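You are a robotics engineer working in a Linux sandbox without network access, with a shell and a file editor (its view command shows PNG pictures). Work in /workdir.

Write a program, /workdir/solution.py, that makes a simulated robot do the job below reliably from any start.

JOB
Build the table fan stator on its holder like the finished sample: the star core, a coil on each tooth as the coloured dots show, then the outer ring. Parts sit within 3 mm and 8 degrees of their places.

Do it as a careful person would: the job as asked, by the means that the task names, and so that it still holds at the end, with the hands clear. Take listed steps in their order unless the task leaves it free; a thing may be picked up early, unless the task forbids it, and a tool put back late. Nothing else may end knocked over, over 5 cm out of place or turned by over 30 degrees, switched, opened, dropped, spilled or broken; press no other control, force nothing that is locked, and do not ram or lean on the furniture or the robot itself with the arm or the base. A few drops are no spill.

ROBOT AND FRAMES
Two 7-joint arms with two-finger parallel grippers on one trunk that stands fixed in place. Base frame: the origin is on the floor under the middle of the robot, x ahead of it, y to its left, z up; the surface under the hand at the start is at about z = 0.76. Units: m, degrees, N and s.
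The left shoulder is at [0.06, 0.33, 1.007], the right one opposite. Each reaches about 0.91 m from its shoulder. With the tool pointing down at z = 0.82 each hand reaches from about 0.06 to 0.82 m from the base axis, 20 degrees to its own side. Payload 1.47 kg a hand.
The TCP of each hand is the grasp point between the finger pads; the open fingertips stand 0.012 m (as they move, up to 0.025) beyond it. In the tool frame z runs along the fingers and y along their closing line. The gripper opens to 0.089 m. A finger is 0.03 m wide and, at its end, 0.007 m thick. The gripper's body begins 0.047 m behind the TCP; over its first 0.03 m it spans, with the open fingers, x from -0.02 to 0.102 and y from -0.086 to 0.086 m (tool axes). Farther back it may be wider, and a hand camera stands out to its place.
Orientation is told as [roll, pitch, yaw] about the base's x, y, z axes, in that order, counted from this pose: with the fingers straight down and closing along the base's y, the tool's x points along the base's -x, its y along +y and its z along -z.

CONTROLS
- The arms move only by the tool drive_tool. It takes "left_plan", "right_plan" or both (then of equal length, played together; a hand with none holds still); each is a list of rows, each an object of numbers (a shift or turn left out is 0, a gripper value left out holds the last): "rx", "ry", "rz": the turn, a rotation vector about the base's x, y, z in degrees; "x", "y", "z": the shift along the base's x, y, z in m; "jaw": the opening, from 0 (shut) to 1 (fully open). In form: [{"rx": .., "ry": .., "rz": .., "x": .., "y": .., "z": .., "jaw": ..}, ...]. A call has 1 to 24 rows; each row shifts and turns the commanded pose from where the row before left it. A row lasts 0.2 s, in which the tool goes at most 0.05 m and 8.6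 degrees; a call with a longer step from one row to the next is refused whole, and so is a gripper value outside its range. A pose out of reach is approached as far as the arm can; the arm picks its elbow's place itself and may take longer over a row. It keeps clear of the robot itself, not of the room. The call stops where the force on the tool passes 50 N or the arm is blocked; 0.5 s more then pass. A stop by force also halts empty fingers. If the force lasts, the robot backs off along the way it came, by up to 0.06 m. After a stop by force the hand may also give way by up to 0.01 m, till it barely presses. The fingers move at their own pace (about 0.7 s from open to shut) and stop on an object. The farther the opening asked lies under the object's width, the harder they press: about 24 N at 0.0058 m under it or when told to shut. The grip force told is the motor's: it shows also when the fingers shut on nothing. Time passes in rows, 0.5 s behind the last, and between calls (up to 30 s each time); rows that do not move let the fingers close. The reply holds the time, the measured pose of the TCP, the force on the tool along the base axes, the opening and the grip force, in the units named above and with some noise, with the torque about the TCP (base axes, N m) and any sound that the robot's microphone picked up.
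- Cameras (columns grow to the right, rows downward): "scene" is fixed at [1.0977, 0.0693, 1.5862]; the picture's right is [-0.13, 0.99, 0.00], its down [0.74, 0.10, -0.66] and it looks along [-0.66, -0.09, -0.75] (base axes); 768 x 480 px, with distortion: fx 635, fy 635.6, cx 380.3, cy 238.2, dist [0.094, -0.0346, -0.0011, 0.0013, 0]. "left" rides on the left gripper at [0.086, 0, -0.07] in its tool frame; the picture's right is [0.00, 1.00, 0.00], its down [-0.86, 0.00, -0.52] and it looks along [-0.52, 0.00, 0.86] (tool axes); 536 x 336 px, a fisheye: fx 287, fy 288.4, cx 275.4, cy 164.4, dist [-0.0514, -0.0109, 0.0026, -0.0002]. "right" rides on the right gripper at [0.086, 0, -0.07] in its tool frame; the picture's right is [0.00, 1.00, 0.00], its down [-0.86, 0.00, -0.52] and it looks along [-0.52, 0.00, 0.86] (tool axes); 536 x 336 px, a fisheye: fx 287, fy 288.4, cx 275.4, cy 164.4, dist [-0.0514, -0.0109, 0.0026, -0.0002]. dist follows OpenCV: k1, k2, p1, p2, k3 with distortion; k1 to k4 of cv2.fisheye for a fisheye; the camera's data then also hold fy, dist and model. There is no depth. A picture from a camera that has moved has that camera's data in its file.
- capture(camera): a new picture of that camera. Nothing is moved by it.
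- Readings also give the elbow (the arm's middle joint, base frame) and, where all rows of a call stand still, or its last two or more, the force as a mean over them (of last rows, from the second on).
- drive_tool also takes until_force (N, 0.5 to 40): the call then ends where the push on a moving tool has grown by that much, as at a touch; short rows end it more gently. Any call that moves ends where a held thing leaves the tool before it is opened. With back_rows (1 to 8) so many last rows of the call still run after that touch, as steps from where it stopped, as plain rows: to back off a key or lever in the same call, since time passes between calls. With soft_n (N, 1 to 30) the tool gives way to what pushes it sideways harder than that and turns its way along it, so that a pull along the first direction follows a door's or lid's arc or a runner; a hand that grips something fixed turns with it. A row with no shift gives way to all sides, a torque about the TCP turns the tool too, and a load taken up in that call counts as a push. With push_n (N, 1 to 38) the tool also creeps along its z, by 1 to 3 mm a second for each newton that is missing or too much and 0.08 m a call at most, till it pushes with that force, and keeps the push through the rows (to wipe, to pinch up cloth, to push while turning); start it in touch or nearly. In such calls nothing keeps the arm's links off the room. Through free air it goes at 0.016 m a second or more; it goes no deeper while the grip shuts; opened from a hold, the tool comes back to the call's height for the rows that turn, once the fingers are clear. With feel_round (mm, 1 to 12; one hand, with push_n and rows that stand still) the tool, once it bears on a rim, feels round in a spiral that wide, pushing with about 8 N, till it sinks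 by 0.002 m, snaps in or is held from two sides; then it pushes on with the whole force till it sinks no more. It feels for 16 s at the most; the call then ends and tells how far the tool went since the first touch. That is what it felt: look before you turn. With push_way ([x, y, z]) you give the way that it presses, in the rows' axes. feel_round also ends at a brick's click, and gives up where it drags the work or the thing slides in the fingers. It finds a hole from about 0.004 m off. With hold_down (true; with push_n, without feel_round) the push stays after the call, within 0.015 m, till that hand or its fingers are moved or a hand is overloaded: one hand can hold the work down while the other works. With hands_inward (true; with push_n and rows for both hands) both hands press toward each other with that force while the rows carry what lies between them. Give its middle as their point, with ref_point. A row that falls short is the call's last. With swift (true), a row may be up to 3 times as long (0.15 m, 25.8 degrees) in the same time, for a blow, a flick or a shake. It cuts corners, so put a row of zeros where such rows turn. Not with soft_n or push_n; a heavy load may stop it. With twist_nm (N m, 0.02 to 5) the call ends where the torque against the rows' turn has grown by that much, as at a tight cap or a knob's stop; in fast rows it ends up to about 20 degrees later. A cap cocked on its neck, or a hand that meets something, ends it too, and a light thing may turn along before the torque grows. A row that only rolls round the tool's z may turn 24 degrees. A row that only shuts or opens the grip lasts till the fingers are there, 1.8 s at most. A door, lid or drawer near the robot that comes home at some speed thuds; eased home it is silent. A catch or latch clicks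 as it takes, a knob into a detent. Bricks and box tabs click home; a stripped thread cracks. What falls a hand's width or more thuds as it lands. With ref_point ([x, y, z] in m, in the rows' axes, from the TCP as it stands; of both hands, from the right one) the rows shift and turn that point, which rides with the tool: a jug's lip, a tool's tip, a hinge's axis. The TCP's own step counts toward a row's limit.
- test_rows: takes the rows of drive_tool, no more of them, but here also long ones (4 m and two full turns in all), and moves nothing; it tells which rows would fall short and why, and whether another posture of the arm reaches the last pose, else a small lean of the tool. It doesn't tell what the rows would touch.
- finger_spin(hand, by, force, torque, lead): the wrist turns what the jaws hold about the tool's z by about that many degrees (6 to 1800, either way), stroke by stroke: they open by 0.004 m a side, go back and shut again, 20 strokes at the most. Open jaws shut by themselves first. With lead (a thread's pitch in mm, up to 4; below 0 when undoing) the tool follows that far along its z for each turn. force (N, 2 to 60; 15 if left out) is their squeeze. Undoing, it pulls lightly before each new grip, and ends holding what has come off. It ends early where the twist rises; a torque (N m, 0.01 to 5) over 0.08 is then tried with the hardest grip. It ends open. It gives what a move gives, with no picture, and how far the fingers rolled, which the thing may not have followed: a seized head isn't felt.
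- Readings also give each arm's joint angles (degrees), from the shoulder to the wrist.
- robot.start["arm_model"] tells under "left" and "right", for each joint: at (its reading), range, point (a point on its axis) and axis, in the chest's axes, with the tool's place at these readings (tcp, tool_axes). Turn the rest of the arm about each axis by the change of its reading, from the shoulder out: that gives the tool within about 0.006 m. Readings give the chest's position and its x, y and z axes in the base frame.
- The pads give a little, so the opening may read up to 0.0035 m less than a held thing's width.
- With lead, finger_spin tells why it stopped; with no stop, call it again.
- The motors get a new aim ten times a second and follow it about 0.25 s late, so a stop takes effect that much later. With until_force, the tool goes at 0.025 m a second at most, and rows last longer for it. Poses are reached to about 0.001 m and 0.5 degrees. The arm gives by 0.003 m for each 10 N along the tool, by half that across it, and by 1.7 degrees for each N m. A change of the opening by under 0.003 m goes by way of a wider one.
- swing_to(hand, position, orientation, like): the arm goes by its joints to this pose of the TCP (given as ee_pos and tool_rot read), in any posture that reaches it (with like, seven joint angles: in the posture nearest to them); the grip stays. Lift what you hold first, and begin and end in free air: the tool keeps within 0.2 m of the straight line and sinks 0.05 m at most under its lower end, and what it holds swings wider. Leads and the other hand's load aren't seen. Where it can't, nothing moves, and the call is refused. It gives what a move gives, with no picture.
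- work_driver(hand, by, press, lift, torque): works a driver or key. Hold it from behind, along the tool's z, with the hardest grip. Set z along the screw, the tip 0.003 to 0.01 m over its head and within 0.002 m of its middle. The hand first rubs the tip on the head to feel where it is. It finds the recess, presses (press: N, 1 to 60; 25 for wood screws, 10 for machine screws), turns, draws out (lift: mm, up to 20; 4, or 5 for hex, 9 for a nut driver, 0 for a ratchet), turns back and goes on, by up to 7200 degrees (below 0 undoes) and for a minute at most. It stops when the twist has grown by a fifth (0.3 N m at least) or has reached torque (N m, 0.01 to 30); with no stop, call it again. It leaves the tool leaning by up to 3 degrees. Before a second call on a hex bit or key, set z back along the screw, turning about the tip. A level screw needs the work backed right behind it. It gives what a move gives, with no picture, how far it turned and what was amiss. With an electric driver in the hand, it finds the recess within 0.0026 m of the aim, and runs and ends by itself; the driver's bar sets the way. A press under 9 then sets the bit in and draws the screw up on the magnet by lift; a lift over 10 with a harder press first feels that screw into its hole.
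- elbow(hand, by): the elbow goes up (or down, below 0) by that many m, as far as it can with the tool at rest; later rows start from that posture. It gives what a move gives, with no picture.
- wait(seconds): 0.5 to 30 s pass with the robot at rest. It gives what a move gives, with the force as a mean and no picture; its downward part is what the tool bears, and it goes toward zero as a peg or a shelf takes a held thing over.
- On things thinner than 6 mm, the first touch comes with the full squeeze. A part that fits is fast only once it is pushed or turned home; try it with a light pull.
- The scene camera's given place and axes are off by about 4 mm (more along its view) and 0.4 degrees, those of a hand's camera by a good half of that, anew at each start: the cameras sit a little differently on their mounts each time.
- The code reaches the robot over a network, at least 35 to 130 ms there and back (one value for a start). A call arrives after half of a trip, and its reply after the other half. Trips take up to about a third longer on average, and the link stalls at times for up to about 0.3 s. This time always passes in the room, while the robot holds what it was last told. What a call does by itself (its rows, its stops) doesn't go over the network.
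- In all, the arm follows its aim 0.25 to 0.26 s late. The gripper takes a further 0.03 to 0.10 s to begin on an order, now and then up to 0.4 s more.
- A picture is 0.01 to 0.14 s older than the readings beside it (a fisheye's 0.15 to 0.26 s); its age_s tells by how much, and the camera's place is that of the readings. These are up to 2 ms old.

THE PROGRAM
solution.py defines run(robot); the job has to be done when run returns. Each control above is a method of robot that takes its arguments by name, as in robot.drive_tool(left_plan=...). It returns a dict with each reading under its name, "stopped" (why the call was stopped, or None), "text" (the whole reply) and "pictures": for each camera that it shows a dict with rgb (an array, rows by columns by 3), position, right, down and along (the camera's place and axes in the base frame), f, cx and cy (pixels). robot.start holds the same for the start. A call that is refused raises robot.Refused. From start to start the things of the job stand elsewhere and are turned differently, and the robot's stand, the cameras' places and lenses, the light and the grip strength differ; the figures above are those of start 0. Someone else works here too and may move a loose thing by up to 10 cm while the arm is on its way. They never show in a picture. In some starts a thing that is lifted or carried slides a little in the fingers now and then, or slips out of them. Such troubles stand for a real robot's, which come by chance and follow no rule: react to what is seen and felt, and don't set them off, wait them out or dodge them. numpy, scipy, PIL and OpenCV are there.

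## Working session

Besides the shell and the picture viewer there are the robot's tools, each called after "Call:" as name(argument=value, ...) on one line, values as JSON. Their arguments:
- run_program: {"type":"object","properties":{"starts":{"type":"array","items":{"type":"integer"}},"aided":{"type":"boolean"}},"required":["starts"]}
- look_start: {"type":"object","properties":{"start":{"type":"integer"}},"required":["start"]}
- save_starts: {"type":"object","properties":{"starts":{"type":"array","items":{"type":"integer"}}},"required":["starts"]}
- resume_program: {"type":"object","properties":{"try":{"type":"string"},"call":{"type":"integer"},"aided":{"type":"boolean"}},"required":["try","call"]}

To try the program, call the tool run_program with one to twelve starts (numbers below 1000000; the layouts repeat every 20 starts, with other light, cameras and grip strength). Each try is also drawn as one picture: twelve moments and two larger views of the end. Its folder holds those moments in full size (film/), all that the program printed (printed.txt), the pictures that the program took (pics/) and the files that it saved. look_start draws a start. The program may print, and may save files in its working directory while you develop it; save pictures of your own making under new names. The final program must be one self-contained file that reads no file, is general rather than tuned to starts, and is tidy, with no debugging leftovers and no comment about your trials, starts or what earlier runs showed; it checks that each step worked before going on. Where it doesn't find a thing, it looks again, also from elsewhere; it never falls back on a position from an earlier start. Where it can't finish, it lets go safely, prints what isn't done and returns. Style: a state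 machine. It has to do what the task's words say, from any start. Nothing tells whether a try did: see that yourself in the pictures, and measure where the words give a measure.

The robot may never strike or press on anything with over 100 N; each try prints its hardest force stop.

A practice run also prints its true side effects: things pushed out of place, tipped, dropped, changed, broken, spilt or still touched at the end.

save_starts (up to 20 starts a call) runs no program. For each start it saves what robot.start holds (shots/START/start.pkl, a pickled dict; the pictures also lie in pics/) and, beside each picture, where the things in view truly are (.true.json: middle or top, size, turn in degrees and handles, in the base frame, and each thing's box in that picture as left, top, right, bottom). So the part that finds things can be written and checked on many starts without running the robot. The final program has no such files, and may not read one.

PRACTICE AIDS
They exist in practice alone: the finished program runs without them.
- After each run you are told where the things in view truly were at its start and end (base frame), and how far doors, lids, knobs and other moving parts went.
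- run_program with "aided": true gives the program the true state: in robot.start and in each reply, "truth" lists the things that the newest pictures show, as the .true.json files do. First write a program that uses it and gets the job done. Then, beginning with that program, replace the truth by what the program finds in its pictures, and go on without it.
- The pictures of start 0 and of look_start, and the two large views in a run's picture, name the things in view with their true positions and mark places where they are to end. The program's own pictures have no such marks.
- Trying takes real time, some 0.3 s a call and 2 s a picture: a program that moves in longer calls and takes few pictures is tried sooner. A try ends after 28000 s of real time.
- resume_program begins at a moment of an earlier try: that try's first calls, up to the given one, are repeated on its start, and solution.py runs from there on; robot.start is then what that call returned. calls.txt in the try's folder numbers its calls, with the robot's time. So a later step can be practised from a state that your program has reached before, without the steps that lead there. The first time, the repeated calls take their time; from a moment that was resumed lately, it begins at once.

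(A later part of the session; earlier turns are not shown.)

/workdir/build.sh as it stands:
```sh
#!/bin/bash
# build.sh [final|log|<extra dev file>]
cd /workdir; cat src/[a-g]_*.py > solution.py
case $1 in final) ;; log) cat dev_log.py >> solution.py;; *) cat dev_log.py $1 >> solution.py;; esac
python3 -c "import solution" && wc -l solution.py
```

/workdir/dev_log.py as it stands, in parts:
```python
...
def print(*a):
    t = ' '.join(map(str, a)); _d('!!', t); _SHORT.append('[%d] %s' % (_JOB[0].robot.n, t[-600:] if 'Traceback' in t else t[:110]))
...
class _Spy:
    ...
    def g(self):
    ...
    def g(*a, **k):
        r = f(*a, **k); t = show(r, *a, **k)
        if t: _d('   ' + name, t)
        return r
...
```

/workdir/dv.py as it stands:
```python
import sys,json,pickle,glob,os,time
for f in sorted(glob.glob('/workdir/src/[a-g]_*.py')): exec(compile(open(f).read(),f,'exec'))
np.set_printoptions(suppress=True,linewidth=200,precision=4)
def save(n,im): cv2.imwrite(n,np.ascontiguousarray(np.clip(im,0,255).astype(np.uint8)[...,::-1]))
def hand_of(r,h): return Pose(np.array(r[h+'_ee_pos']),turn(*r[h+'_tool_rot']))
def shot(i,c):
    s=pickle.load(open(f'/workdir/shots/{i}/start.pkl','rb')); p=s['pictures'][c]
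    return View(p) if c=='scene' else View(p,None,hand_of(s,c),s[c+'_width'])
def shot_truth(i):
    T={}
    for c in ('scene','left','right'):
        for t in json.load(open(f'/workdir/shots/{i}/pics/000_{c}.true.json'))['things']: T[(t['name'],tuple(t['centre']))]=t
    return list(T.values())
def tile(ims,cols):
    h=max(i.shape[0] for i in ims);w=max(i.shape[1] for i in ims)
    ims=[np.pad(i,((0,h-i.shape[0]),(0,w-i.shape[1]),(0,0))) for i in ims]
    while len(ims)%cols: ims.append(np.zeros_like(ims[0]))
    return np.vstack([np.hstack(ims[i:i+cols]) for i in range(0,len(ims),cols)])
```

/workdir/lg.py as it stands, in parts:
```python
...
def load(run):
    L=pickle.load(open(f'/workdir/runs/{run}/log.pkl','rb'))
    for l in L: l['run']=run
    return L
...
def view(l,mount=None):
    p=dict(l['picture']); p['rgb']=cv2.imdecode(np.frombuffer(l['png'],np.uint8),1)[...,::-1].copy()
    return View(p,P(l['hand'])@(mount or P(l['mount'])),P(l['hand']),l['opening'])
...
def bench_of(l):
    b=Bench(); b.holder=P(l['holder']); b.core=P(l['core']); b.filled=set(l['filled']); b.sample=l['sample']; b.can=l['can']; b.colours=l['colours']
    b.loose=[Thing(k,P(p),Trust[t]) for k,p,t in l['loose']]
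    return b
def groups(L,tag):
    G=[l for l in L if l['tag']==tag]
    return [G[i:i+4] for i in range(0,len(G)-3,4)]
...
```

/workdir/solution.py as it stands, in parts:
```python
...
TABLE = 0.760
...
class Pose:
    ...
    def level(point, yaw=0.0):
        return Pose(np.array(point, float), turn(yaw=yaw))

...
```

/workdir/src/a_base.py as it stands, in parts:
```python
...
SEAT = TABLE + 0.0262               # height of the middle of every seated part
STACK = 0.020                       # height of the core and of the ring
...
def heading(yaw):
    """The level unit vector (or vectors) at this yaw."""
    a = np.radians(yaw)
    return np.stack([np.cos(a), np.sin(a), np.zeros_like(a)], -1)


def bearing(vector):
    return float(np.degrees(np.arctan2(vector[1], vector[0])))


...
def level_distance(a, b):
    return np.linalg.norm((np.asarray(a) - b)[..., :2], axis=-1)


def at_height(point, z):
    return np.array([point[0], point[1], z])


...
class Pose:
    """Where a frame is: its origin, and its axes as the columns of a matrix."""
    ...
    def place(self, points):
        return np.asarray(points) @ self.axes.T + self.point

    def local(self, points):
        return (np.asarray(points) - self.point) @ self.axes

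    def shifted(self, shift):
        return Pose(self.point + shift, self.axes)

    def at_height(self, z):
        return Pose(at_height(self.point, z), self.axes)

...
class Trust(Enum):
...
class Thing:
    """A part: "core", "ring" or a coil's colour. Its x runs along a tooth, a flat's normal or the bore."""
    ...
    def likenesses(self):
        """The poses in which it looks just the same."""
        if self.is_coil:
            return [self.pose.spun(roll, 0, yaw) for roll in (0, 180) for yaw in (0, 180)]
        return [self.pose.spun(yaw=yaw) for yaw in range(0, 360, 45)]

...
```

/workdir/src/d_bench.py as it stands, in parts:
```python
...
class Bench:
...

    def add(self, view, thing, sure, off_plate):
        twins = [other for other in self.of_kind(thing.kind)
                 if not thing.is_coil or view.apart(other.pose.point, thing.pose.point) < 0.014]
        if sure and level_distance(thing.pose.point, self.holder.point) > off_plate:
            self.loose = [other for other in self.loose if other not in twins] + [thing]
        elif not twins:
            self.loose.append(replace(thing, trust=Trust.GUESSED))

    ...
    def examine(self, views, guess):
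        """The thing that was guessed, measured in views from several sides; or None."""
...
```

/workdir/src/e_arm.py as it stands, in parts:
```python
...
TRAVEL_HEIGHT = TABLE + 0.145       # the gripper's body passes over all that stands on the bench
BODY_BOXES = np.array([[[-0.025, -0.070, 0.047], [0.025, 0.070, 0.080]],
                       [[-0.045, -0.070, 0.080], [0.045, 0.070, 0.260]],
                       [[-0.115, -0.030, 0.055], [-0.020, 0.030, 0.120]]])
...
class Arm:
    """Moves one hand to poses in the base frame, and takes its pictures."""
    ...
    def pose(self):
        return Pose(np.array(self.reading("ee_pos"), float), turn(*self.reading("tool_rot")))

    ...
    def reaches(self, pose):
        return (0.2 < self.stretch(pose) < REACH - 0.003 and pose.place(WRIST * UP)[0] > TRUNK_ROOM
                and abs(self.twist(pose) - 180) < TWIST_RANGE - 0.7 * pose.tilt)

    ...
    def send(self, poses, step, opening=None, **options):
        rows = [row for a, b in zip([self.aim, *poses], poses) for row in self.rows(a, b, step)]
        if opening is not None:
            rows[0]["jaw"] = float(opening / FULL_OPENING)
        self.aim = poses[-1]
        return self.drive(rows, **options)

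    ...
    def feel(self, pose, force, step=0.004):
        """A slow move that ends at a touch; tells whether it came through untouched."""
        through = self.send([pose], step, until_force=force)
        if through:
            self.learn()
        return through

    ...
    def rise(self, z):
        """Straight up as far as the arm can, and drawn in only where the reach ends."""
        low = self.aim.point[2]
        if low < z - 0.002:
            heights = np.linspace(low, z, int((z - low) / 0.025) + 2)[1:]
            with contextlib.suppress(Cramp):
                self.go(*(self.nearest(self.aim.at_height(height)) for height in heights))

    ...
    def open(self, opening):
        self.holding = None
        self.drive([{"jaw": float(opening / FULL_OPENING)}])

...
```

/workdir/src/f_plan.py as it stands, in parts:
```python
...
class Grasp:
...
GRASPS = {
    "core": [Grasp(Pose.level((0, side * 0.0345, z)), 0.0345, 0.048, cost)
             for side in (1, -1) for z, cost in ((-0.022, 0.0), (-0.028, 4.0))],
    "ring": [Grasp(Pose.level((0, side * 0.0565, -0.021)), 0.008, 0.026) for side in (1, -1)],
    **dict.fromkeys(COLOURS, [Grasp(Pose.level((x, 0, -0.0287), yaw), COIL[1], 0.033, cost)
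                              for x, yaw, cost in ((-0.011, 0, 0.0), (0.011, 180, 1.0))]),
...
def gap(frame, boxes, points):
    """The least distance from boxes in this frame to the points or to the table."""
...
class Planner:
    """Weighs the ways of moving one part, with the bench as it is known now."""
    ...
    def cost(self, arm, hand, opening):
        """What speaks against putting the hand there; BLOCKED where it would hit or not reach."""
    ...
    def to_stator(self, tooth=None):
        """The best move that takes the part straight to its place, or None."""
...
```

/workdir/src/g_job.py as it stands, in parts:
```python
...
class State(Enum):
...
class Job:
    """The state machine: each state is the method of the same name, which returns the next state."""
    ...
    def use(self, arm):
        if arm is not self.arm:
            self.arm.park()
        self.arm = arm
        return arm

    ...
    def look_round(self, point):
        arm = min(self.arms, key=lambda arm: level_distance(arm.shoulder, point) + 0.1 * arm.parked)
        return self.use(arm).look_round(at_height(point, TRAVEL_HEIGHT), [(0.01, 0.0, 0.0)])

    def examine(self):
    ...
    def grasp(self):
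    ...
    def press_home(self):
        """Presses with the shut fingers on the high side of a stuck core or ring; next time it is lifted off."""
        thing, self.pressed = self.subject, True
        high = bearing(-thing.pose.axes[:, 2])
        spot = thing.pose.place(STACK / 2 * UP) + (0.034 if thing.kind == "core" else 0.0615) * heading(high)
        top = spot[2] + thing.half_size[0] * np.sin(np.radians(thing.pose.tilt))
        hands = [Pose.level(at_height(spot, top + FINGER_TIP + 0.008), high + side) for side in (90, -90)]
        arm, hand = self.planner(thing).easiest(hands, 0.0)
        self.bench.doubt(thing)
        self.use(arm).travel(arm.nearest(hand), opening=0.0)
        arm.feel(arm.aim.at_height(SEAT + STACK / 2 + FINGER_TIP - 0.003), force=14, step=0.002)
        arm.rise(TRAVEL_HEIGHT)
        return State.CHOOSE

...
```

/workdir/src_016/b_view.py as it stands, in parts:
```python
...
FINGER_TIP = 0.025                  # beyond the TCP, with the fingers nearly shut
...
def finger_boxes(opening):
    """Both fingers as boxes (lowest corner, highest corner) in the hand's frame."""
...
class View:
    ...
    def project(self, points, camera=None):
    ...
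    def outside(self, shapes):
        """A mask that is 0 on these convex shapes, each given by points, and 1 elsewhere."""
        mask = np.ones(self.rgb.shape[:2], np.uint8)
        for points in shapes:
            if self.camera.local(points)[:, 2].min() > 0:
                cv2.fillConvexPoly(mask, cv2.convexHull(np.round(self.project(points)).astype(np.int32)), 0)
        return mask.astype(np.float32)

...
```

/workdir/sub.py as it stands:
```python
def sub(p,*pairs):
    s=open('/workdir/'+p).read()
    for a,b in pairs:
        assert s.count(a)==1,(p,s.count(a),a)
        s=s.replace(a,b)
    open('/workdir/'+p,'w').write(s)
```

```bash
cd /workdir && cat dev_jam.py dev_log.py ds.sh sub.py; ls runs | tail -12
```

```text
# ---------------- dev: jams
_lower = Job.lower_on; _N = {}; _BIAS = [0]
_hand_for = Job.hand_for
Job.hand_for = lambda self, pose: _hand_for(self, pose).shifted(_BIAS[0] if pose.point[2] < self.move.goal.point[2] - 0.002 else 0)
def _jam(self):
    arm, m = self.arm, self.move; k = m.thing.kind; _N[k] = _N.get(k, 0) + 1
    rng = np.random.default_rng(self.robot.n)
    if _N[k] == 1:
        self.measure_grip()
        arm.go(self.hand_for(m.goal).shifted((0.0035 if k == 'ring' else 0.003) * heading(rng.uniform(0, 360))))
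        self.set_down(PLATE + 0.012); self.pressed = False; print('JAM', k); self.let_go(); return State.CHOOSE
    _BIAS[0] = 0.0025 * heading(rng.uniform(0, 360)) if _N[k] == 2 else 0
    try: return _lower(self)
    finally: _BIAS[0] = 0
Job.lower_on = _jam
def _main(job): _N.clear(); job.run()


# ---------------- dev logging
import pickle as _pk, time as _time, traceback as _tb, builtins as _bi
np.set_printoptions(suppress=True, linewidth=200, precision=4)
_TRACE = []; _LOG = []; _TAG = ['']; _JOB = []; _TXT = []; _SHORT = []; _TRUTH = [None]
def _d(*a): _TXT.append(' '.join(map(str, a)))
def print(*a):
    t = ' '.join(map(str, a)); _d('!!', t); _SHORT.append('[%d] %s' % (_JOB[0].robot.n, t[-600:] if 'Traceback' in t else t[:110]))
def _fmt(t):
    if t is None: return 'None'
    H = _JOB[0].bench.holder; s = '%s/%s %s yaw %.0f tilt %.0f' % (t.kind, t.trust.name[0], ((t.pose.point - (at_height(H.point, TABLE) if H else 0)) * 1000).round(1), t.pose.yaw, t.pose.tilt)
    c = [x for x in _TRUTH[0] or [] if t.kind in x['name']]
    if c:
        x = min(c, key=lambda x: np.linalg.norm(t.pose.point - x['centre']))
        s += ' <err %s yaw %.0f, true tilt %s>' % (((t.pose.point - x['centre']) * 1000).round(1), wrap(t.pose.yaw - x['yaw'], 180 if t.is_coil else 45), x['tilt'])
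    return s
class _Spy:
    def __init__(s, r): s.r = r; s.start = r.start; s.Refused = r.Refused; s.n = 0; s.cap = None; s.t = 0
    def __getattr__(s, k):
        def f(**a):
            r = getattr(s.r, k)(**a); s.n += 1; s.t = r.get('time_s', s.t)
            if k == 'capture': s.cap = r; _TRUTH[0] = r.get('truth')
            odd = [x[:200] for x in r['text'].split('\n') if any(w in x for w in ('sound', 'heard', 'short', 'reach', 'slid', 'slip', 'left the'))]
            if odd or r.get('stopped'): _d('      [%d %s %.1fs %s]' % (s.n, k, s.t, _TAG[0]), r.get('stopped'), odd, r.get(_JOB[0].arm.name + '_wrist_force'))
            if k != 'capture':
                j = _JOB[0]; n = j.arm.name; H = j.bench.holder; rows = a.get(n + '_plan', [])
                _TRACE.append('%d %s %s %s n=%d d=%s jaw=%s -> %s %s w %.4f F %s %s' % (s.n, _TAG[0], n[0], k[:5], len(rows), np.array([sum(x.get(c, 0) for x in rows) * 1000 for c in 'xyz']).round(1), rows and rows[0].get('jaw'),
                    ((np.array(r[n + '_ee_pos']) - (at_height(H.point, TABLE) if H else 0)) * 1000).round(1), r[n + '_tool_rot'], r[n + '_width'], r[n + '_wrist_force'], (r.get('stopped') or '')[:50]))
            return r
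        return f
_look = Arm.look
def _logged_look(self):
    v = _look(self); v.truth = self.robot.cap.get('truth')
    p = {k: x for k, x in self.robot.cap['pictures'][self.name].items() if k != 'rgb'}
    j = _JOB[0]; m = j.move; b = j.bench
    P = lambda p: p and (p.point, p.axes)
    T = lambda t: t and (t.kind, P(t.pose), t.trust.name)
    _LOG.append(dict(tag=_TAG[0], call=self.robot.n, arm=self.name, picture=p, png=cv2.imencode('.png', v.rgb[..., ::-1])[1].tobytes(), hand=P(v.hand), mount=P(self.mount), opening=v.opening,
                     truth=v.truth, holder=P(b.holder), core=P(b.core), filled=set(b.filled), held=P(j.held) if self.holding else None, t=self.robot.t, joints=self.reading('joint angles'), twist=self.twist(self.pose),
                     sample=b.sample, can=b.can, colours=b.colours, loose=[T(t) for t in b.loose], subject=T(j.subject),
                     move=m and dict(kind=m.thing.kind, start=P(m.start), goal=P(m.goal), tooth=m.tooth)))
    return v
Arm.look = _logged_look
def _wrap(name):
    f = getattr(Job, name)
    def g(self):
        _TAG[0] = name; b = self.bench
        if name not in ('choose', 'grasp', 'carry', 'push_coil', 'land_coil', 'approach'): _d('-- %s call %d t=%.0f' % (name, self.robot.n, self.robot.t), b.missing() if name == 'search' else _fmt(self.subject) if name in ('examine', 'press_home', 'nudge_coil', 'drag_coil') else '')
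        if name in ('search', 'press_home', 'stand_coil', 'nudge_coil', 'drag_coil') or name == 'ready_arms' and self.robot.n: _SHORT.append('[%d] %s' % (self.robot.n, name))
        c0 = _time.process_time(); r = f(self); m = self.move
        if name == 'choose' and r is State.APPROACH:
            _d('-- move call %d t=%.0f' % (self.robot.n, self.robot.t), m.arm.name, _fmt(m.thing), 'tooth', m.tooth, 'cost %.1f' % m.cost, 'grasp', (m.grasp.held.point * 1000).round(), 'gyaw %.0f' % m.grasp.held.yaw, 'pick tilt %.0f' % m.pick.tilt, 'cpu %.1f' % (_time.process_time() - c0))
        if name in ('calibrate', 'search'): _d('   holder', b.holder.point, round(b.holder.yaw, 2), 'sample', b.sample, 'can', b.can, *['\n      ' + _fmt(t) for t in b.loose])
        return r
    setattr(Job, name, g)
for _s in State:
    if _s is not State.END: _wrap(_s.name.lower())
def _spy_on(owner, name, show):
    f = getattr(owner, name) if owner else globals()[name]
    def g(*a, **k):
        r = f(*a, **k); t = show(r, *a, **k)
        if t: _d('   ' + name, t)
        return r
    setattr(owner, name, g) if owner else globals().__setitem__(name, g)
def _rel(a, b, A): return '%s rot %s' % (((a.point - b.point) @ A * 1000).round(1), (Rotation.from_matrix(a.axes @ b.axes.T).as_rotvec(degrees=True) @ A).round(1))
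_spy_on(Bench, 'find_again', lambda r, s, v, t: _fmt(r))
_spy_on(None, 'examine_coil', lambda r, *a: '%s share %.2f' % (_fmt(r[0]), r[1]))
_spy_on(None, 'examine_outline', lambda r, *a: '%s share %.2f' % (_fmt(r[0]), r[1]))
_spy_on(None, 'fit_coil', lambda r, v, c, *a, **k: k.get('rays') == 3000 and '%s %s share %.2f %s' % (_TAG[0], _rel(r[0].pose, c.pose, c.pose.axes if k.get('hidden_below') else v[0].hand.axes), r[2], 'across %.1f w %.4f ' % (1000 * v[0].apart(r[0].pose.point, c.pose.point), v[0].opening) + _fmt(c) if _TAG[0] == 'land_coil' else ''))
_spy_on(None, 'fit_outline', lambda r, v, c, *a, **k: _TAG[0] == 'lower_on' and '%s share %.2f w %.4f %s' % (_rel(r[0].pose, c.pose, v[0].hand.axes), r[1], v[0].opening, _fmt(r[0])))
_spy_on(Job, 'measure_grip', lambda r, s: not r and (s.move.thing.is_coil and _SHORT.append('[%d] slid' % s.robot.n) or 'SLID'))
_spy_on(Planner, 'route', lambda r, s, arm, held, end: 'feet ' + ' '.join('%.0f' % (1000 * (Thing(s.thing.kind, h @ held).foot - TABLE)) for h in r))
def run(robot):
    t0 = _time.time(); c0 = _time.process_time(); _TRACE.clear(); _LOG.clear(); _TXT.clear(); _SHORT.clear()
    job = Job(_Spy(robot)); _JOB[:] = [job]
    try:
        _main(job)
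    except Exception:
        print(_tb.format_exc())
    finally:
        _pk.dump(_LOG, open('log.pkl', 'wb')); open('dev.txt', 'w').write('\n'.join(_TXT) + '\n'); open('trace.txt', 'w').write('\n'.join(_TRACE) + '\n')
        _bi.print('\n'.join(_SHORT[-6:]))
        _bi.print('real %.0f s, cpu %.0f s, robot %.0f s, %d calls, %d looks' % (_time.time() - t0, _time.process_time() - c0, job.robot.t, job.robot.n, len(_LOG)))
def _main(job): job.run()
#!/bin/bash
# ds.sh RUN [fromcall] [tocall]: the dev text, shortened
python3 - "$@" <<'P'
import sys,re
a=int(sys.argv[2]) if len(sys.argv)>2 else 0; b=int(sys.argv[3]) if len(sys.argv)>3 else 9999; c=0
for l in open(f'/workdir/runs/{sys.argv[1]}/dev.txt'):
    m=re.search(r'call (\d+)',l) or re.match(r'\s+\[(\d+) ',l)
    if m: c=int(m.group(1))
    if not a<=c<=b or re.match(r'   (find_again \w+/|route)',l) or re.match(r'      \w+/[SEG]',l): continue
    l=l.replace("the force on the tool changed by as much as was asked; the commanded pose now lies on the row's line, as far along as the tool got","FORCE").replace("the commanded pose is now the measured one","").replace('true tilt','tt')
    print(re.sub(r' +',' ',l.rstrip())[:190])
P
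def sub(p,*pairs):
    s=open('/workdir/'+p).read()
    for a,b in pairs:
        assert s.count(a)==1,(p,s.count(a),a)
        s=s.replace(a,b)
    open('/workdir/'+p,'w').write(s)
016_start21
016_start24
016_start31
016_start33
017_start41
017_start44
017_start51
017_start53
018_start48
018_start5
018_start52
018_start58
```

```bash
cd /workdir && rm -rf src_018 && cp -r src src_018 && cat > ed.py <<'E'
from sub import sub
sub('src/b_view.py', ('''            if self.camera.local(points)[:, 2].min() > 0:
                cv2.fillConvexPoly(mask, cv2.convexHull(np.round(self.project(points)).astype(np.int32)), 0)
''', '''            ahead = points[self.camera.local(points)[:, 2] > 0]
            if len(ahead):
                cv2.fillConvexPoly(mask, cv2.convexHull(np.round(self.project(ahead)).astype(np.int32)), 0)
'''))
sub('src/d_bench.py', ('''    def add(self, view, thing, sure, off_plate):
        twins''', '''    def add(self, view, thing, sure, off_plate):
        if any(place is not None and level_distance(thing.pose.point, place) < 0.06 for place in (self.can, self.sample)):
            return
        twins'''))
sub('src/g_job.py', ('''        arm = min(self.arms, key=lambda arm: level_distance(arm.shoulder, point) + 0.1 * arm.parked)
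        return self.use(arm).look_round(at_height(point, TRAVEL_HEIGHT), [(0.01, 0.0, 0.0)])
''', '''        """Views of the point from four sides, taken clear of the can and of the back of the bench."""
        bench = self.bench
        point = np.array([min(point[0], bench.holder.point[0] + 0.13), point[1], TRAVEL_HEIGHT])
        while bench.can is not None and level_distance(point, bench.can) < 0.15:
            point[0] -= 0.01
        arm = min(self.arms, key=lambda arm: level_distance(arm.shoulder, point) + 0.1 * arm.parked)
        return self.use(arm).look_round(point, [(0.01, 0.0, 0.0)])
'''),
('''        """Presses with the shut fingers on the high side of a stuck core or ring; next time it is lifted off."""
''', '''        """Presses the high side of a stuck core or ring down and outward; if it stays, it is lifted off next."""
'''),
('''        arm.feel(arm.aim.at_height(SEAT + STACK / 2 + FINGER_TIP - 0.003), force=14, step=0.002)
        arm.rise(TRAVEL_HEIGHT)
''', '''        home = SEAT + STACK / 2 + FINGER_TIP
        arm.feel(arm.aim.at_height(home - 0.003), force=8, step=0.002)
        if arm.pose.point[2] > home + 0.002:
            arm.send([arm.aim.shifted(0.005 * heading(high))], 0.0005, push_n=8)
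            arm.aim = arm.pose
            arm.feel(arm.aim.at_height(home - 0.003), force=8, step=0.002)
        arm.rise(TRAVEL_HEIGHT)
'''))
E
python3 ed.py; for r in 018_start5 018_start58; do echo == $r; grep -n "press_home\|JAM" runs/$r/dev.txt | head -8 | cut -c1-200; grep "press_home" runs/$r/trace.txt | head -5 | cut -c1-200; done; ls runs/018_start5; sed -n 1,3p runs/018_start5/calls.txt | cut -c1-200; cat lg.py
```

```text
== 018_start5
28:!! JAM core
132:!! JAM ring
135:-- press_home call 460 t=661 ring/E [ 2.4  0.8 36.9] yaw -1 tilt 11 <err [ 0.5  0.2 -1.1] yaw 0, true tilt 11>
136:      [464 drive_tool 673.7s press_home] stopped in row 10 (right hand): the force on the tool changed by as much as was asked; the commanded pose now lies on the row's line, as far along as the t
139:-- press_home call 477 t=692 ring/E [ 2.1  0.9 37.4] yaw -1 tilt 11 <err [ 0.2  0.3 -0.6] yaw 0, true tilt 11>
140:      [481 drive_tool 704.7s press_home] stopped in row 9 (right hand): the force on the tool changed by as much as was asked; the commanded pose now lies on the row's line, as far along as the to
143:-- press_home call 494 t=723 ring/E [ 2.   0.9 37. ] yaw -1 tilt 11 <err [ 0.1  0.3 -1. ] yaw 0, true tilt 11>
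144:      [498 drive_tool 736.5s press_home] stopped in row 11 (right hand): the force on the tool changed by as much as was asked; the commanded pose now lies on the row's line, as far along as the t
461 press_home r drive n=24 d=[-57.9 -10.1   0.1] jaw=0.0 -> [-51.7   1.1 145.2] [-0.1, 0.2, -104.0] w 0.0000 F [-0.5, -0.6, 0.9] 
462 press_home r drive n=2 d=[-5.  -0.9  0. ] jaw=None -> [-56.5   0.4 144.5] [0.0, 0.1, -88.0] w 0.0000 F [-0.3, -0.7, 0.4] 
463 press_home r drive n=2 d=[ -0.2  -0.4 -53.9] jaw=0.0 -> [-56.7   0.3  90.2] [-0.1, 0.1, -88.2] w 0.0000 F [-0.5, 0.5, 0.1] 
464 press_home r drive n=17 d=[  0.    0.  -32.5] jaw=None -> [-55.9   0.7  82.9] [0.0, 0.2, -88.2] w 0.0000 F [-0.9, 0.0, 0.0] stopped in row 10 (right hand): the force on the t
465 press_home r drive n=3 d=[ 0.   0.  62.1] jaw=None -> [-56.5   0.3 145.6] [0.0, 0.2, -88.2] w 0.0000 F [0.1, -0.8, -0.1] 
== 018_start58
30:!! JAM core
138:!! JAM ring
144:-- press_home call 496 t=740 ring/E [ 2.  -0.  36.9] yaw -0 tilt 10 <err [-0.1  0.4 -0.1] yaw 1, true tilt 10>
145:      [499 drive_tool 750.5s press_home] stopped in row 11 (right hand): the force on the tool changed by as much as was asked; the commanded pose now lies on the row's line, as far along as the t
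148:-- press_home call 512 t=772 ring/E [ 1.8  0.2 35.9] yaw 0 tilt 10 <err [-0.3  0.5 -0.1] yaw 0, true tilt 10>
149:      [515 drive_tool 784.3s press_home] stopped in row 10 (right hand): the force on the tool changed by as much as was asked; the commanded pose now lies on the row's line, as far along as the t
152:-- press_home call 528 t=805 ring/E [ 1.7  0.4 35.9] yaw -0 tilt 10 <err [-0.4  0.7 -0.1] yaw -0, true tilt 10>
153:      [531 drive_tool 816.8s press_home] stopped in row 10 (right hand): the force on the tool changed by as much as was asked; the commanded pose now lies on the row's line, as far along as the t
497 press_home r drive n=15 d=[-59.4  38.3   0.1] jaw=0.0 -> [-46.6  34.3 144.1] [-0.2, 0.0, -125.2] w 0.0000 F [0.3, 0.2, -0.7] 
498 press_home r drive n=2 d=[ -0.1   0.  -54. ] jaw=0.0 -> [-43.8  34.9  91.5] [-0.2, 0.0, -125.1] w 0.0000 F [-0.4, 0.1, -0.4] 
499 press_home r drive n=17 d=[  0.    0.  -32.7] jaw=None -> [-45.8  34.9  80.3] [-0.2, -0.1, -125.1] w 0.0000 F [0.1, -1.8, 2.0] stopped in row 11 (right hand): the force on the t
500 press_home r drive n=3 d=[ 0.   0.  64.7] jaw=None -> [-45.2  35.5 145.4] [-0.2, 0.1, -125.1] w 0.0000 F [0.7, -0.5, -0.6] 
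513 press_home r drive n=24 d=[-59.6  10.7  -0.1] jaw=0.0 -> [-55.7  21.2 146.1] [0.0, 0.0, -109.6] w 0.0000 F [0.6, -0.4, -0.1] 
calls.txt
dev.txt
film
film.png
log.pkl
pics
printed.txt
solution.py
trace.txt
1 1.0 s drive_tool
2 6.8 s swing_to
3 7.7 s drive_tool
from dv import *
KIND={'star core':'core','outer ring':'ring','blue coil':'blue','yellow coil':'yellow'}
def load(run):
    L=pickle.load(open(f'/workdir/runs/{run}/log.pkl','rb'))
    for l in L: l['run']=run
    return L
def P(p): return p and Pose(*p)
def view(l,mount=None):
    p=dict(l['picture']); p['rgb']=cv2.imdecode(np.frombuffer(l['png'],np.uint8),1)[...,::-1].copy()
    return View(p,P(l['hand'])@(mount or P(l['mount'])),P(l['hand']),l['opening'])
def things(l): return [Thing(KIND[t['name']],Pose.level(t['centre'],t['yaw'])) for t in l['truth'] or [] if t['name'] in KIND]
def label(im,t):
    im=np.ascontiguousarray(np.clip(im,0,255).astype(np.uint8)); cv2.putText(im,t,(3,12),0,0.42,(255,255,0)); return im
def gam(im,g=0.7): return 255*(np.clip(im,0,255)/255.)**g
def bench_of(l):
    b=Bench(); b.holder=P(l['holder']); b.core=P(l['core']); b.filled=set(l['filled']); b.sample=l['sample']; b.can=l['can']; b.colours=l['colours']
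    b.loose=[Thing(k,P(p),Trust[t]) for k,p,t in l['loose']]
    return b
def groups(L,tag):
    G=[l for l in L if l['tag']==tag]
    return [G[i:i+4] for i in range(0,len(G)-3,4)]
if __name__=='__main__':
    L=load(sys.argv[1]); a,b=int(sys.argv[2]),int(sys.argv[3])
    save('v/a.png',tile([label(gam(view(l).rgb),f"{l['call']} {l['tag']} {l['arm']}") for l in L if a<=l['call']<=b],3))
```

```bash
cd /workdir && cat > mkres.py <<'E'
# mkres.py RUN CALL: writes dev_res.py, which takes up the job with the beliefs that RUN had at CALL
from lg import *
run,call=sys.argv[1],int(sys.argv[2])
L=[l for l in load(run) if l['call']<=call]; l=L[-1]
S=pickle.load(open('/workdir/shots/0/start.pkl','rb'))
mounts={x['arm']:x['mount'] for x in L}
st=dict(mounts=mounts,holder=l['holder'],core=l['core'],filled=l['filled'],sample=l['sample'],can=l['can'],colours=l['colours'],loose=l['loose'],arm=l['arm'],model={n:S['arm_model'][n]['point'][0] for n in mounts})
open('/workdir/dev_res.py','w').write('''

# ---------------- dev: resume
_ST = _pk.loads(%r)
def _init(self, robot, name):
    self.robot, self.name, self.readings = robot, name, robot.wait(seconds=0.5)
    self.side = 1 if name == "left" else -1
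    chest = Pose(np.array(self.readings["chest position"]), np.array(self.readings["chest axes"]).T)
    self.shoulder = chest.place(_ST['model'][name]); self.mount = Pose(*_ST['mounts'][name]); self.aim = self.pose
    self.holding = None; self.calibrated = True; self.cramped = False; self.parked = name != _ST['arm']
_ainit = _init
class _Quiet:
    def __init__(s, spy): s.r = spy.r
    def wait(s, **a): return s.r.wait(**a)
def _init2(self, robot, name): _ainit(self, _Quiet(robot), name); self.robot = robot
Arm.__init__ = _init2
Job.views_of_bench = lambda self: None
_ready = Job.ready_arms
def _main(job):
    b = job.bench; b.holder = Pose(*_ST['holder']); b.core = _ST['core'] and Pose(*_ST['core']); b.filled = set(_ST['filled'])
    b.sample, b.can, b.colours = _ST['sample'], _ST['can'], _ST['colours']
    b.loose = [Thing(k, Pose(*p), Trust[t]) for k, p, t in _ST['loose']]
    job.arm = next(a for a in job.arms if a.name == _ST['arm']); job.coils_checked = True
    def once(self): Job.ready_arms = _ready; return State.CHOOSE
    Job.ready_arms = once
    job.run()
''' % pickle.dumps(st,protocol=2))
print(l['tag'],l['call'],l['loose'])
E
python3 mkres.py 018_start5 460 && ./build.sh dev_res.py; sed -n 458,462p runs/018_start5/calls.txt
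```

```text
examine 460 [('ring', (array([ 0.5928, -0.0495,  0.8125]), array([[-0.7127,  0.7015, -0.0005],
       [-0.7015, -0.7127,  0.0009],
       [ 0.0003,  0.001 ,  1.    ]])), 'GUESSED')]
1852 solution.py
458 659.8 s drive_tool
459 660.8 s wait
460 660.8 s capture
461 669.2 s drive_tool
462 670.1 s drive_tool
```

Call:
resume_program(try="018_start5", call=460, aided=true)

```text
start 5: the program ran to its end; ended at 776 s after 73 calls; force stops 0; side effects: none; picture: runs/019_start5/film.png
truly, at the start (base frame, m): star core middle [0.639, 0.124, 0.77], turned -73.0 degrees; blue coil middle [0.689, -0.034, 0.776], turned -157.0 degrees; blue coil middle [0.478, -0.164, 0.776], turned -47.0 degrees; blue coil middle [0.54, 0.165, 0.776], turned 168.0 degrees; blue coil middle [0.505, 0.242, 0.776], turned -81.0 degrees; yellow coil middle [0.568, -0.37, 0.776], turned -174.0 degrees; yellow coil middle [0.519, -0.389, 0.776], turned 49.0 degrees; yellow coil middle [0.465, 0.097, 0.776], turned -150.0 degrees; yellow coil middle [0.617, -0.38, 0.776], turned -154.0 degrees; outer ring middle [0.585, -0.223, 0.77], turned -93.0 degrees; finished sample stator middle [0.624, 0.275, 0.79], turned -90.0 degrees; oil can middle [0.755, -0.34, 0.853], turned 110.0 degrees; parts tray middle [0.8, 0.25, 0.772], turned 90.0 degrees; plastic tub middle [0.85, 0.04, 0.803], turned 90.0 degrees
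truly, at the end (base frame, m): star core middle [0.589, -0.049, 0.786], turned -90.0 degrees; blue coil middle [0.632, -0.05, 0.786], turned -1.0 degrees; blue coil middle [0.589, -0.092, 0.786], turned -91.0 degrees; blue coil middle [0.547, -0.049, 0.786], turned 180.0 degrees; blue coil middle [0.59, -0.006, 0.786], turned -90.0 degrees; yellow coil middle [0.559, -0.08, 0.786], turned -135.0 degrees; yellow coil middle [0.62, -0.08, 0.786], turned 135.0 degrees; yellow coil middle [0.559, -0.019, 0.786], turned 133.0 degrees; yellow coil middle [0.62, -0.019, 0.786], turned 45.0 degrees; outer ring middle [0.589, -0.049, 0.786], turned -91.0 degrees; finished sample stator middle [0.624, 0.275, 0.79], turned -90.0 degrees
[12] press_home
[71] The stator is built.
real 188 s, cpu 16 s, robot 776 s, 71 calls, 16 looks
```

```bash
cd /workdir && ./ds.sh 019_start5 | head -30; grep press_home runs/019_start5/trace.txt | cut -c1-190; python3 mkres.py 018_start58 496 && ./build.sh dev_res.py
```

```text
-- examine call 0 t=0 ring/G [ 2.7 0.1 52.5] yaw -135 tilt 0
 examine_outline ring/S [ 3.1 0.5 39.8] yaw 43 tilt 13 <err [ 0.2 -0.1 0.8] yaw -1, tt 13> share 0.60
-- press_home call 12 t=678 ring/E [ 3.1 0.5 39.8] yaw 43 tilt 13 <err [ 0.2 -0.1 0.8] yaw -1, tt 13>
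 [15 drive_tool 687.1s press_home] stopped in row 9 (right hand): FORCE [] [-0.6, -0.6, 0.5]
 [17 drive_tool 691.2s press_home] stopped in row 4 (right hand): FORCE [] [-0.6, -0.2, 1.3]
-- examine call 18 t=692 ring/G [ 3.1 0.5 39.8] yaw 43 tilt 13 <err [ 0.2 -0.1 0.8] yaw -1, tt 13>
 examine_outline ring/S [ 2.7 0.6 39.3] yaw 43 tilt 13 <err [-0.2 -0. 0.3] yaw -1, tt 13> share 0.65
-- move call 30 t=710 right ring/E [ 2.7 0.6 39.3] yaw 43 tilt 13 <err [-0.2 -0. 0.3] yaw -1, tt 13> tooth None cost 2.8 grasp [ 0. 56. -21.] gyaw 0 pick tilt 13 cpu 0.3
-- lower_on call 46 t=738
 fit_outline [ 0.4 -0.2 -1.3] rot [-1.4 -0. -0.4] share 0.80 w 0.0080 ring/S [-0.8 -0.8 62.5] yaw -91 tilt 1 <err [-0.7 0.6 0.5] yaw -1, tt 1>
 measure_grip SLID
 fit_outline [ 0.3 -0.2 -0.2] rot [0.5 0.5 0.5] share 0.72 w 0.0080 ring/S [-0.6 -0.6 63.9] yaw -90 tilt 1 <err [-0.5 -0.2 -0.1] yaw -0, tt 0>
 [54 drive_tool 744.8s lower_on] stopped in row 6 (right hand): FORCE [] [-0.5, 0.0, -2.9]
-- examine call 56 t=747 ring/G [-0.4 -0. 46.2] yaw -91 tilt 0 <err [ -0.3 0.4 -17.8] yaw -1, tt 0>
 examine_outline ring/S [-1. 0.5 26.8] yaw 45 tilt 1 <err [ 0.1 -0. 0.8] yaw 1, tt 0> share 0.65
 fit_coil examine [0. 0.2 0. ] rot [ 0. 0. -0.1] share 0.64
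 fit_coil examine [0.4 0.2 0. ] rot [ 0. 0. -0.] share 0.69
 fit_coil examine [1.2 0.3 0. ] rot [ 0. 0. -0.3] share 0.59
 fit_coil examine [1.5 0.3 0. ] rot [ 0. 0. -0.9] share 0.67
 fit_coil examine [ 1.3 -0.7 0. ] rot [ 0. 0. -0.3] share 0.64
 fit_coil examine [ 1.3 -0.5 0. ] rot [0. 0. 0.7] share 0.76
 fit_coil examine [ 0.6 -0.7 0. ] rot [ 0. 0. -0.5] share 0.69
 fit_coil examine [0.5 0. 0. ] rot [0. 0. 1.] share 0.76
-- finish call 69 t=765
!! The stator is built.
13 press_home r drive n=10 d=[-68.4   0.9  -0.4] jaw=0.0 -> [-56.5  -1.3 146.6] [0.2, 0.1, -87.8] w 0.0002 F [-0.1, -0.4, 0.0] 
14 press_home r drive n=2 d=[  0.1  -0.2 -49.3] jaw=0.0 -> [-55.   -0.8  96.6] [-0.1, 0.0, -87.7] w 0.0002 F [-0.3, 0.8, 0.2] 
15 press_home r drive n=20 d=[  0.    0.  -38.1] jaw=None -> [-55.8  -1.   87.3] [-0.1, 0.0, -87.7] w 0.0002 F [-0.6, -0.6, 0.5] stopped in row 9 (right hand): the force on the to
16 press_home r drive n=11 d=[-5.  -0.2  0. ] jaw=None -> [-56.4  -1.1  87.2] [0.7, 0.2, -87.9] w 0.0002 F [4.0, -1.6, 7.8] 
17 press_home r drive n=15 d=[  0.   0. -29.] jaw=None -> [-56.7  -0.9  87.4] [0.9, 0.2, -87.9] w 0.0002 F [-0.6, -0.2, 1.3] stopped in row 4 (right hand): the force on the to
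18 press_home r drive n=3 d=[ 0.   0.  57.6] jaw=None -> [-57.9  -1.7 145.6] [0.9, 0.2, -87.9] w 0.0002 F [-1.1, -0.3, 0.2] 
examine 496 [('ring', (array([ 0.5931, -0.0506,  0.8124]), array([[-0.701 ,  0.7132,  0.0006],
       [-0.7132, -0.701 , -0.003 ],
       [-0.0018, -0.0025,  1.    ]])), 'GUESSED')]
1852 solution.py
```

```bash
cd /workdir && cat > ed.py <<'E'
from sub import sub
sub('src/g_job.py', 
('''        """Presses the high side of a stuck core or ring down and outward; if it stays, it is lifted off next."""
''','''        """Presses with the shut fingers on the high side of a stuck core or ring; next time it is lifted off."""
'''),
('''        home = SEAT + STACK / 2 + FINGER_TIP
        arm.feel(arm.aim.at_height(home - 0.003), force=8, step=0.002)
        if arm.pose.point[2] > home + 0.002:
            arm.send([arm.aim.shifted(0.005 * heading(high))], 0.0005, push_n=8)
            arm.aim = arm.pose
            arm.feel(arm.aim.at_height(home - 0.003), force=8, step=0.002)
        arm.rise(TRAVEL_HEIGHT)
''','''        arm.feel(arm.aim.at_height(SEAT + STACK / 2 + FINGER_TIP - 0.003), force=14, step=0.002)
        arm.rise(TRAVEL_HEIGHT)
'''))
sub('src/f_plan.py',('''    "ring": [Grasp(Pose.level((0, side * 0.0565, -0.021)), 0.008, 0.026) for side in (1, -1)],
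''','''    "ring": [Grasp(Pose.level((0, side * 0.0565, z)), 0.008, opening, cost)
             for side in (1, -1) for z, opening, cost in ((-0.021, 0.026, 0.0), (-0.026, 0.020, 4.0))],
'''))
E
python3 ed.py; python3 mkres.py 018_start58 496 && ./build.sh dev_res.py; grep -h "carry" runs/019_start5/trace.txt | cut -c1-170; cat > t20.py <<'E'
from lg import *
import solution as S
L=load('018_start58'); l=[x for x in L if x['call']==496][0]; b=bench_of(l); b.loose=[]
St=pickle.load(open('/workdir/shots/0/start.pkl','rb'))
class R: start=St
arms=[Arm(R,'right'),Arm(R,'left')]
for tilt in (3,5,7,9,10,11,13):
  out=[]
  for d in (0,20,45,110,180,250):
    A=Rotation.from_rotvec(np.radians(tilt)*heading(d+90)).as_matrix()
    z=SEAT+STACK/2+STACK/2*np.cos(np.radians(tilt))-0.052*np.sin(np.radians(tilt))
    t=Thing('ring',Pose(at_height(b.core.point+0.0022*heading(d),z),A@b.core.axes),Trust.EXAMINED)
    b.loose=[t]; m=Planner(b,arms,t).to_stator()
    out.append(m and (round(m.cost,1),m.grasp.held.point[2]))
  print(tilt,round(z-TABLE,4),out)
E
head -5 dv.py; python3 t20.py
```

```text
examine 496 [('ring', (array([ 0.5931, -0.0506,  0.8124]), array([[-0.701 ,  0.7132,  0.0006],
       [-0.7132, -0.701 , -0.003 ],
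       [-0.0018, -0.0025,  1.    ]])), 'GUESSED')]
1848 solution.py
45 carry r drive n=3 d=[ 0.  -0.  41.9] jaw=None -> [-46.9   0.8 114.1] [-13.5, -0.3, -91.2] w 0.0080 F [-0.1, 0.5, -4.1] 
46 carry r drive n=2 d=[ -9.2  -1.6 -12.7] jaw=None -> [-56.4  -0.2 102.7] [-0.1, -0.3, -90.7] w 0.0080 F [0.1, 0.3, -3.2] 
import sys,json,pickle,glob,os,time
for f in sorted(glob.glob('/workdir/src/[a-g]_*.py')): exec(compile(open(f).read(),f,'exec'))
np.set_printoptions(suppress=True,linewidth=200,precision=4)
def save(n,im): cv2.imwrite(n,np.ascontiguousarray(np.clip(im,0,255).astype(np.uint8)[...,::-1]))
def hand_of(r,h): return Pose(np.array(r[h+'_ee_pos']),turn(*r[h+'_tool_rot']))
3 0.0435 [(np.float64(5.7), np.float64(-0.026)), (np.float64(5.8), np.float64(-0.026)), (np.float64(5.7), np.float64(-0.026)), (np.float64(5.8), np.float64(-0.026)), (np.float64(5.8), np.float64(-0.026)), (np.float64(5.8), np.float64(-0.026))]
5 0.0416 [(np.float64(5.9), np.float64(-0.026)), (np.float64(6.1), np.float64(-0.026)), (np.float64(5.9), np.float64(-0.026)), (np.float64(6.1), np.float64(-0.026)), (np.float64(6.0), np.float64(-0.026)), (np.float64(6.1), np.float64(-0.026))]
7 0.0398 [(np.float64(6.1), np.float64(-0.026)), (np.float64(6.4), np.float64(-0.026)), (np.float64(6.1), np.float64(-0.026)), (np.float64(6.4), np.float64(-0.026)), (np.float64(6.2), np.float64(-0.026)), (np.float64(6.4), np.float64(-0.026))]
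9 0.0379 [(np.float64(6.2), np.float64(-0.026)), (np.float64(6.6), np.float64(-0.026)), (np.float64(6.2), np.float64(-0.026)), (np.float64(6.6), np.float64(-0.026)), (np.float64(6.3), np.float64(-0.026)), (np.float64(6.6), np.float64(-0.026))]
10 0.037 [(np.float64(6.3), np.float64(-0.026)), (np.float64(6.8), np.float64(-0.026)), (np.float64(6.3), np.float64(-0.026)), (np.float64(6.8), np.float64(-0.026)), (np.float64(6.4), np.float64(-0.026)), (np.float64(6.8), np.float64(-0.026))]
11 0.0361 [(np.float64(6.4), np.float64(-0.026)), (np.float64(6.9), np.float64(-0.026)), (np.float64(6.4), np.float64(-0.026)), (np.float64(6.9), np.float64(-0.026)), (np.float64(6.5), np.float64(-0.026)), (np.float64(6.9), np.float64(-0.026))]
13 0.0342 [(np.float64(6.6), np.float64(-0.026)), None, (np.float64(6.6), np.float64(-0.026)), None, (np.float64(6.7), np.float64(-0.026)), None]
```

Call:
resume_program(try="018_start58", call=496, aided=true)

```text
start 58: the program ran to its end; ended at 1175 s after 222 calls; force stops 0; side effects: oil can tipped; oil can was pushed out of place; picture: runs/020_start58/film.png
truly, at the start (base frame, m): star core middle [0.634, 0.114, 0.77], turned -76.0 degrees; blue coil middle [0.508, 0.054, 0.776], turned -124.0 degrees; blue coil middle [0.473, -0.052, 0.776], turned -68.0 degrees; blue coil middle [0.486, -0.101, 0.776], turned 8.0 degrees; blue coil middle [0.509, 0.172, 0.776], turned 34.0 degrees; yellow coil middle [0.541, -0.333, 0.776], turned -17.0 degrees; yellow coil middle [0.457, -0.246, 0.776], turned -108.0 degrees; yellow coil middle [0.489, -0.316, 0.776], turned -29.0 degrees; yellow coil middle [0.687, -0.111, 0.776], turned 61.0 degrees; outer ring middle [0.59, -0.23, 0.77], turned -103.0 degrees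; finished sample stator middle [0.623, 0.269, 0.79], turned -90.0 degrees; oil can middle [0.755, -0.34, 0.853], turned 110.0 degrees
truly, at the end (base frame, m): star core middle [0.59, -0.05, 0.786], turned -91.0 degrees; blue coil middle [0.634, -0.05, 0.786], turned -1.0 degrees; blue coil middle [0.59, -0.093, 0.786], turned -91.0 degrees; blue coil middle [0.547, -0.049, 0.786], turned -1.0 degrees; blue coil middle [0.59, -0.007, 0.786], turned 90.0 degrees; yellow coil middle [0.621, -0.019, 0.786], turned -135.0 degrees; yellow coil middle [0.56, -0.019, 0.786], turned -46.0 degrees; yellow coil middle [0.56, -0.08, 0.786], turned 44.0 degrees; yellow coil middle [0.621, -0.081, 0.786], turned 134.0 degrees; outer ring middle [0.591, -0.05, 0.796], turned -91.0 degrees; finished sample stator middle [0.623, 0.269, 0.79], turned -90.0 degrees
[145] press_home
[162] press_home
[179] press_home
[196] press_home
[213] press_home
[220] Not seated: the outer ring
real 663 s, cpu 37 s, robot 1175 s, 220 calls, 52 looks
```

```bash
cd /workdir && ./ds.sh 020_start58 | head -24; python3 - <<'E'
from lg import *
L=load('020_start58'); print(L[0]['can'],L[0]['holder'][0]); 
St=pickle.load(open('/workdir/shots/0/start.pkl','rb'))
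class R: start=St
arms=[Arm(R,'right'),Arm(R,'left')]
G=groups(L,'examine'); g=G[1]; b=bench_of(g[-1]); views=[view(l) for l in g]; t=b.examine(views,b.loose[0]); b.loose=[t]
print(t.pose.point-b.core.point,t.pose.tilt,bearing(-t.pose.axes[:,2]))
p=Planner(b,arms,t)
for gr in GRASPS['ring']:
  for s in t.likenesses():
    h=s@gr.held.inverse
    if h.point[2]>t.pose.point[2]+0.025: print(gr.held.point,round(h.yaw),[a.reaches(h) for a in arms],round(1000*gap(h,finger_boxes(gr.opening),p.solids),1),round(1000*gap(h,BODY_BOXES,p.solids),1),[round(p.cost(a,h,gr.opening),1) for a in arms])
E
```

```text
-- examine call 0 t=0 ring/G [ 3.1 -0.9 52.4] yaw -135 tilt 0
 examine_outline ring/S [ 2. 0.5 35.5] yaw -0 tilt 9 <err [-0.1 0.9 -0.5] yaw -0, tt 9> share 0.63
-- press_home call 12 t=754 ring/E [ 2. 0.5 35.5] yaw -0 tilt 9 <err [-0.1 0.9 -0.5] yaw -0, tt 9>
 [15 drive_tool 766.5s press_home] stopped in row 11 (right hand): FORCE [] [0.4, -0.8, 1.4]
-- examine call 16 t=768 ring/G [ 2. 0.5 35.5] yaw -0 tilt 9 <err [-0.1 0.9 -0.5] yaw -0, tt 9>
 examine_outline ring/S [ 1.8 0.8 35.5] yaw -0 tilt 9 <err [-0.2 1.1 -0.5] yaw -0, tt 9> share 0.65
-- press_home call 28 t=787 ring/E [ 1.8 0.8 35.5] yaw -0 tilt 9 <err [-0.2 1.1 -0.5] yaw -0, tt 9>
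 [31 drive_tool 799.3s press_home] stopped in row 10 (right hand): FORCE [] [-1.0, 0.0, 1.1]
-- examine call 32 t=800 ring/G [ 1.8 0.8 35.5] yaw -0 tilt 9 <err [-0.2 1.1 -0.5] yaw -0, tt 9>
 examine_outline ring/S [ 1.8 0.5 35.7] yaw -1 tilt 9 <err [-0.2 0.9 -0.3] yaw 0, tt 9> share 0.66
-- press_home call 44 t=819 ring/E [ 1.8 0.5 35.7] yaw -1 tilt 9 <err [-0.2 0.9 -0.3] yaw 0, tt 9>
 [47 drive_tool 831.8s press_home] stopped in row 10 (right hand): FORCE [] [1.1, -0.5, 1.0]
-- examine call 48 t=833 ring/G [ 1.8 0.5 35.7] yaw -1 tilt 9 <err [-0.2 0.9 -0.3] yaw 0, tt 9>
 examine_outline ring/S [ 1.8 0.4 35.9] yaw -0 tilt 9 <err [-0.3 0.7 -0.1] yaw 1, tt 9> share 0.62
-- press_home call 60 t=852 ring/E [ 1.8 0.4 35.9] yaw -0 tilt 9 <err [-0.3 0.7 -0.1] yaw 1, tt 9>
 [64 drive_tool 864.9s press_home] stopped in row 10 (right hand): FORCE [] [-0.3, -0.7, 1.1]
-- examine call 65 t=866 ring/G [ 1.8 0.4 35.9] yaw -0 tilt 9 <err [-0.3 0.7 -0.1] yaw 1, tt 9>
 examine_outline ring/S [ 1.7 0.5 35.9] yaw -1 tilt 9 <err [-0.4 0.8 -0.1] yaw 0, tt 9> share 0.64
-- press_home call 77 t=886 ring/E [ 1.7 0.5 35.9] yaw -1 tilt 9 <err [-0.4 0.8 -0.1] yaw 0, tt 9>
 [81 drive_tool 898.7s press_home] stopped in row 10 (right hand): FORCE [] [0.6, -0.3, 2.3]
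-- examine call 82 t=900 ring/G [ 1.7 0.5 35.9] yaw -1 tilt 9 <err [-0.4 0.8 -0.1] yaw 0, tt 9>
 examine_outline ring/S [ 1.6 0.6 35.8] yaw -1 tilt 9 <err [-0.5 0.9 -0.2] yaw 0, tt 9> share 0.63
-- press_home call 94 t=919 ring/E [ 1.6 0.6 35.8] yaw -1 tilt 9 <err [-0.5 0.9 -0.2] yaw 0, tt 9>
 [98 drive_tool 932.7s press_home] stopped in row 10 (right hand): FORCE [] [0.2, -0.4, 2.1]
[ 0.744  -0.3015  0.805 ] [ 0.5899 -0.0496  0.77  ]
[0.0018 0.0008 0.0093] 9.24664471417097 165.82254717741074
[ 0.      0.0565 -0.021 ] -135 [True, True] 0.0 98.7 [np.float64(103.0), np.float64(103.0)]
[ 0.      0.0565 -0.021 ] -90 [True, True] 0.0 99.5 [np.float64(103.0), np.float64(103.1)]
[ 0.      0.0565 -0.021 ] -45 [True, False] 0.0 98.1 [np.float64(103.0), 100.0]
[ 0.      0.0565 -0.026 ] -180 [True, True] 0.0 98.6 [np.float64(103.3), np.float64(103.3)]
[ 0.      0.0565 -0.026 ] -135 [True, True] 0.0 103.6 [np.float64(103.0), np.float64(103.0)]
[ 0.      0.0565 -0.026 ] -90 [True, True] 0.0 104.5 [np.float64(103.0), np.float64(103.1)]
[ 0.      0.0565 -0.026 ] -45 [True, False] 0.0 103.0 [np.float64(103.0), 100.0]
[ 0.     -0.0565 -0.021 ] 45 [False, True] 0.0 98.7 [100.0, np.float64(103.0)]
[ 0.     -0.0565 -0.021 ] -270 [True, True] 0.0 99.5 [np.float64(103.0), np.float64(103.1)]
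[ 0.     -0.0565 -0.021 ] -225 [True, True] 0.0 96.8 [np.float64(103.0), np.float64(103.6)]
[ 0.     -0.0565 -0.026 ] 0 [True, True] 0.0 103.1 [np.float64(103.7), np.float64(103.7)]
[ 0.     -0.0565 -0.026 ] 45 [False, True] 0.0 103.6 [100.0, np.float64(103.0)]
[ 0.     -0.0565 -0.026 ] -270 [True, True] 0.0 104.5 [np.float64(103.0), np.float64(103.1)]
[ 0.     -0.0565 -0.026 ] -225 [True, True] 0.0 101.8 [np.float64(103.0), np.float64(103.6)]
```

```bash
cd /workdir && sed -i 's/FINGER_TIP - 0.003), force=14, step=0.002)/FINGER_TIP - 0.003), force=28, step=0.002)/' src/g_job.py && python3 mkres.py 018_start58 496 && echo "PATIENCE = 5" >> dev_res.py && ./build.sh dev_res.py
```

```text
examine 496 [('ring', (array([ 0.5931, -0.0506,  0.8124]), array([[-0.701 ,  0.7132,  0.0006],
       [-0.7132, -0.701 , -0.003 ],
       [-0.0018, -0.0025,  1.    ]])), 'GUESSED')]
1849 solution.py
```

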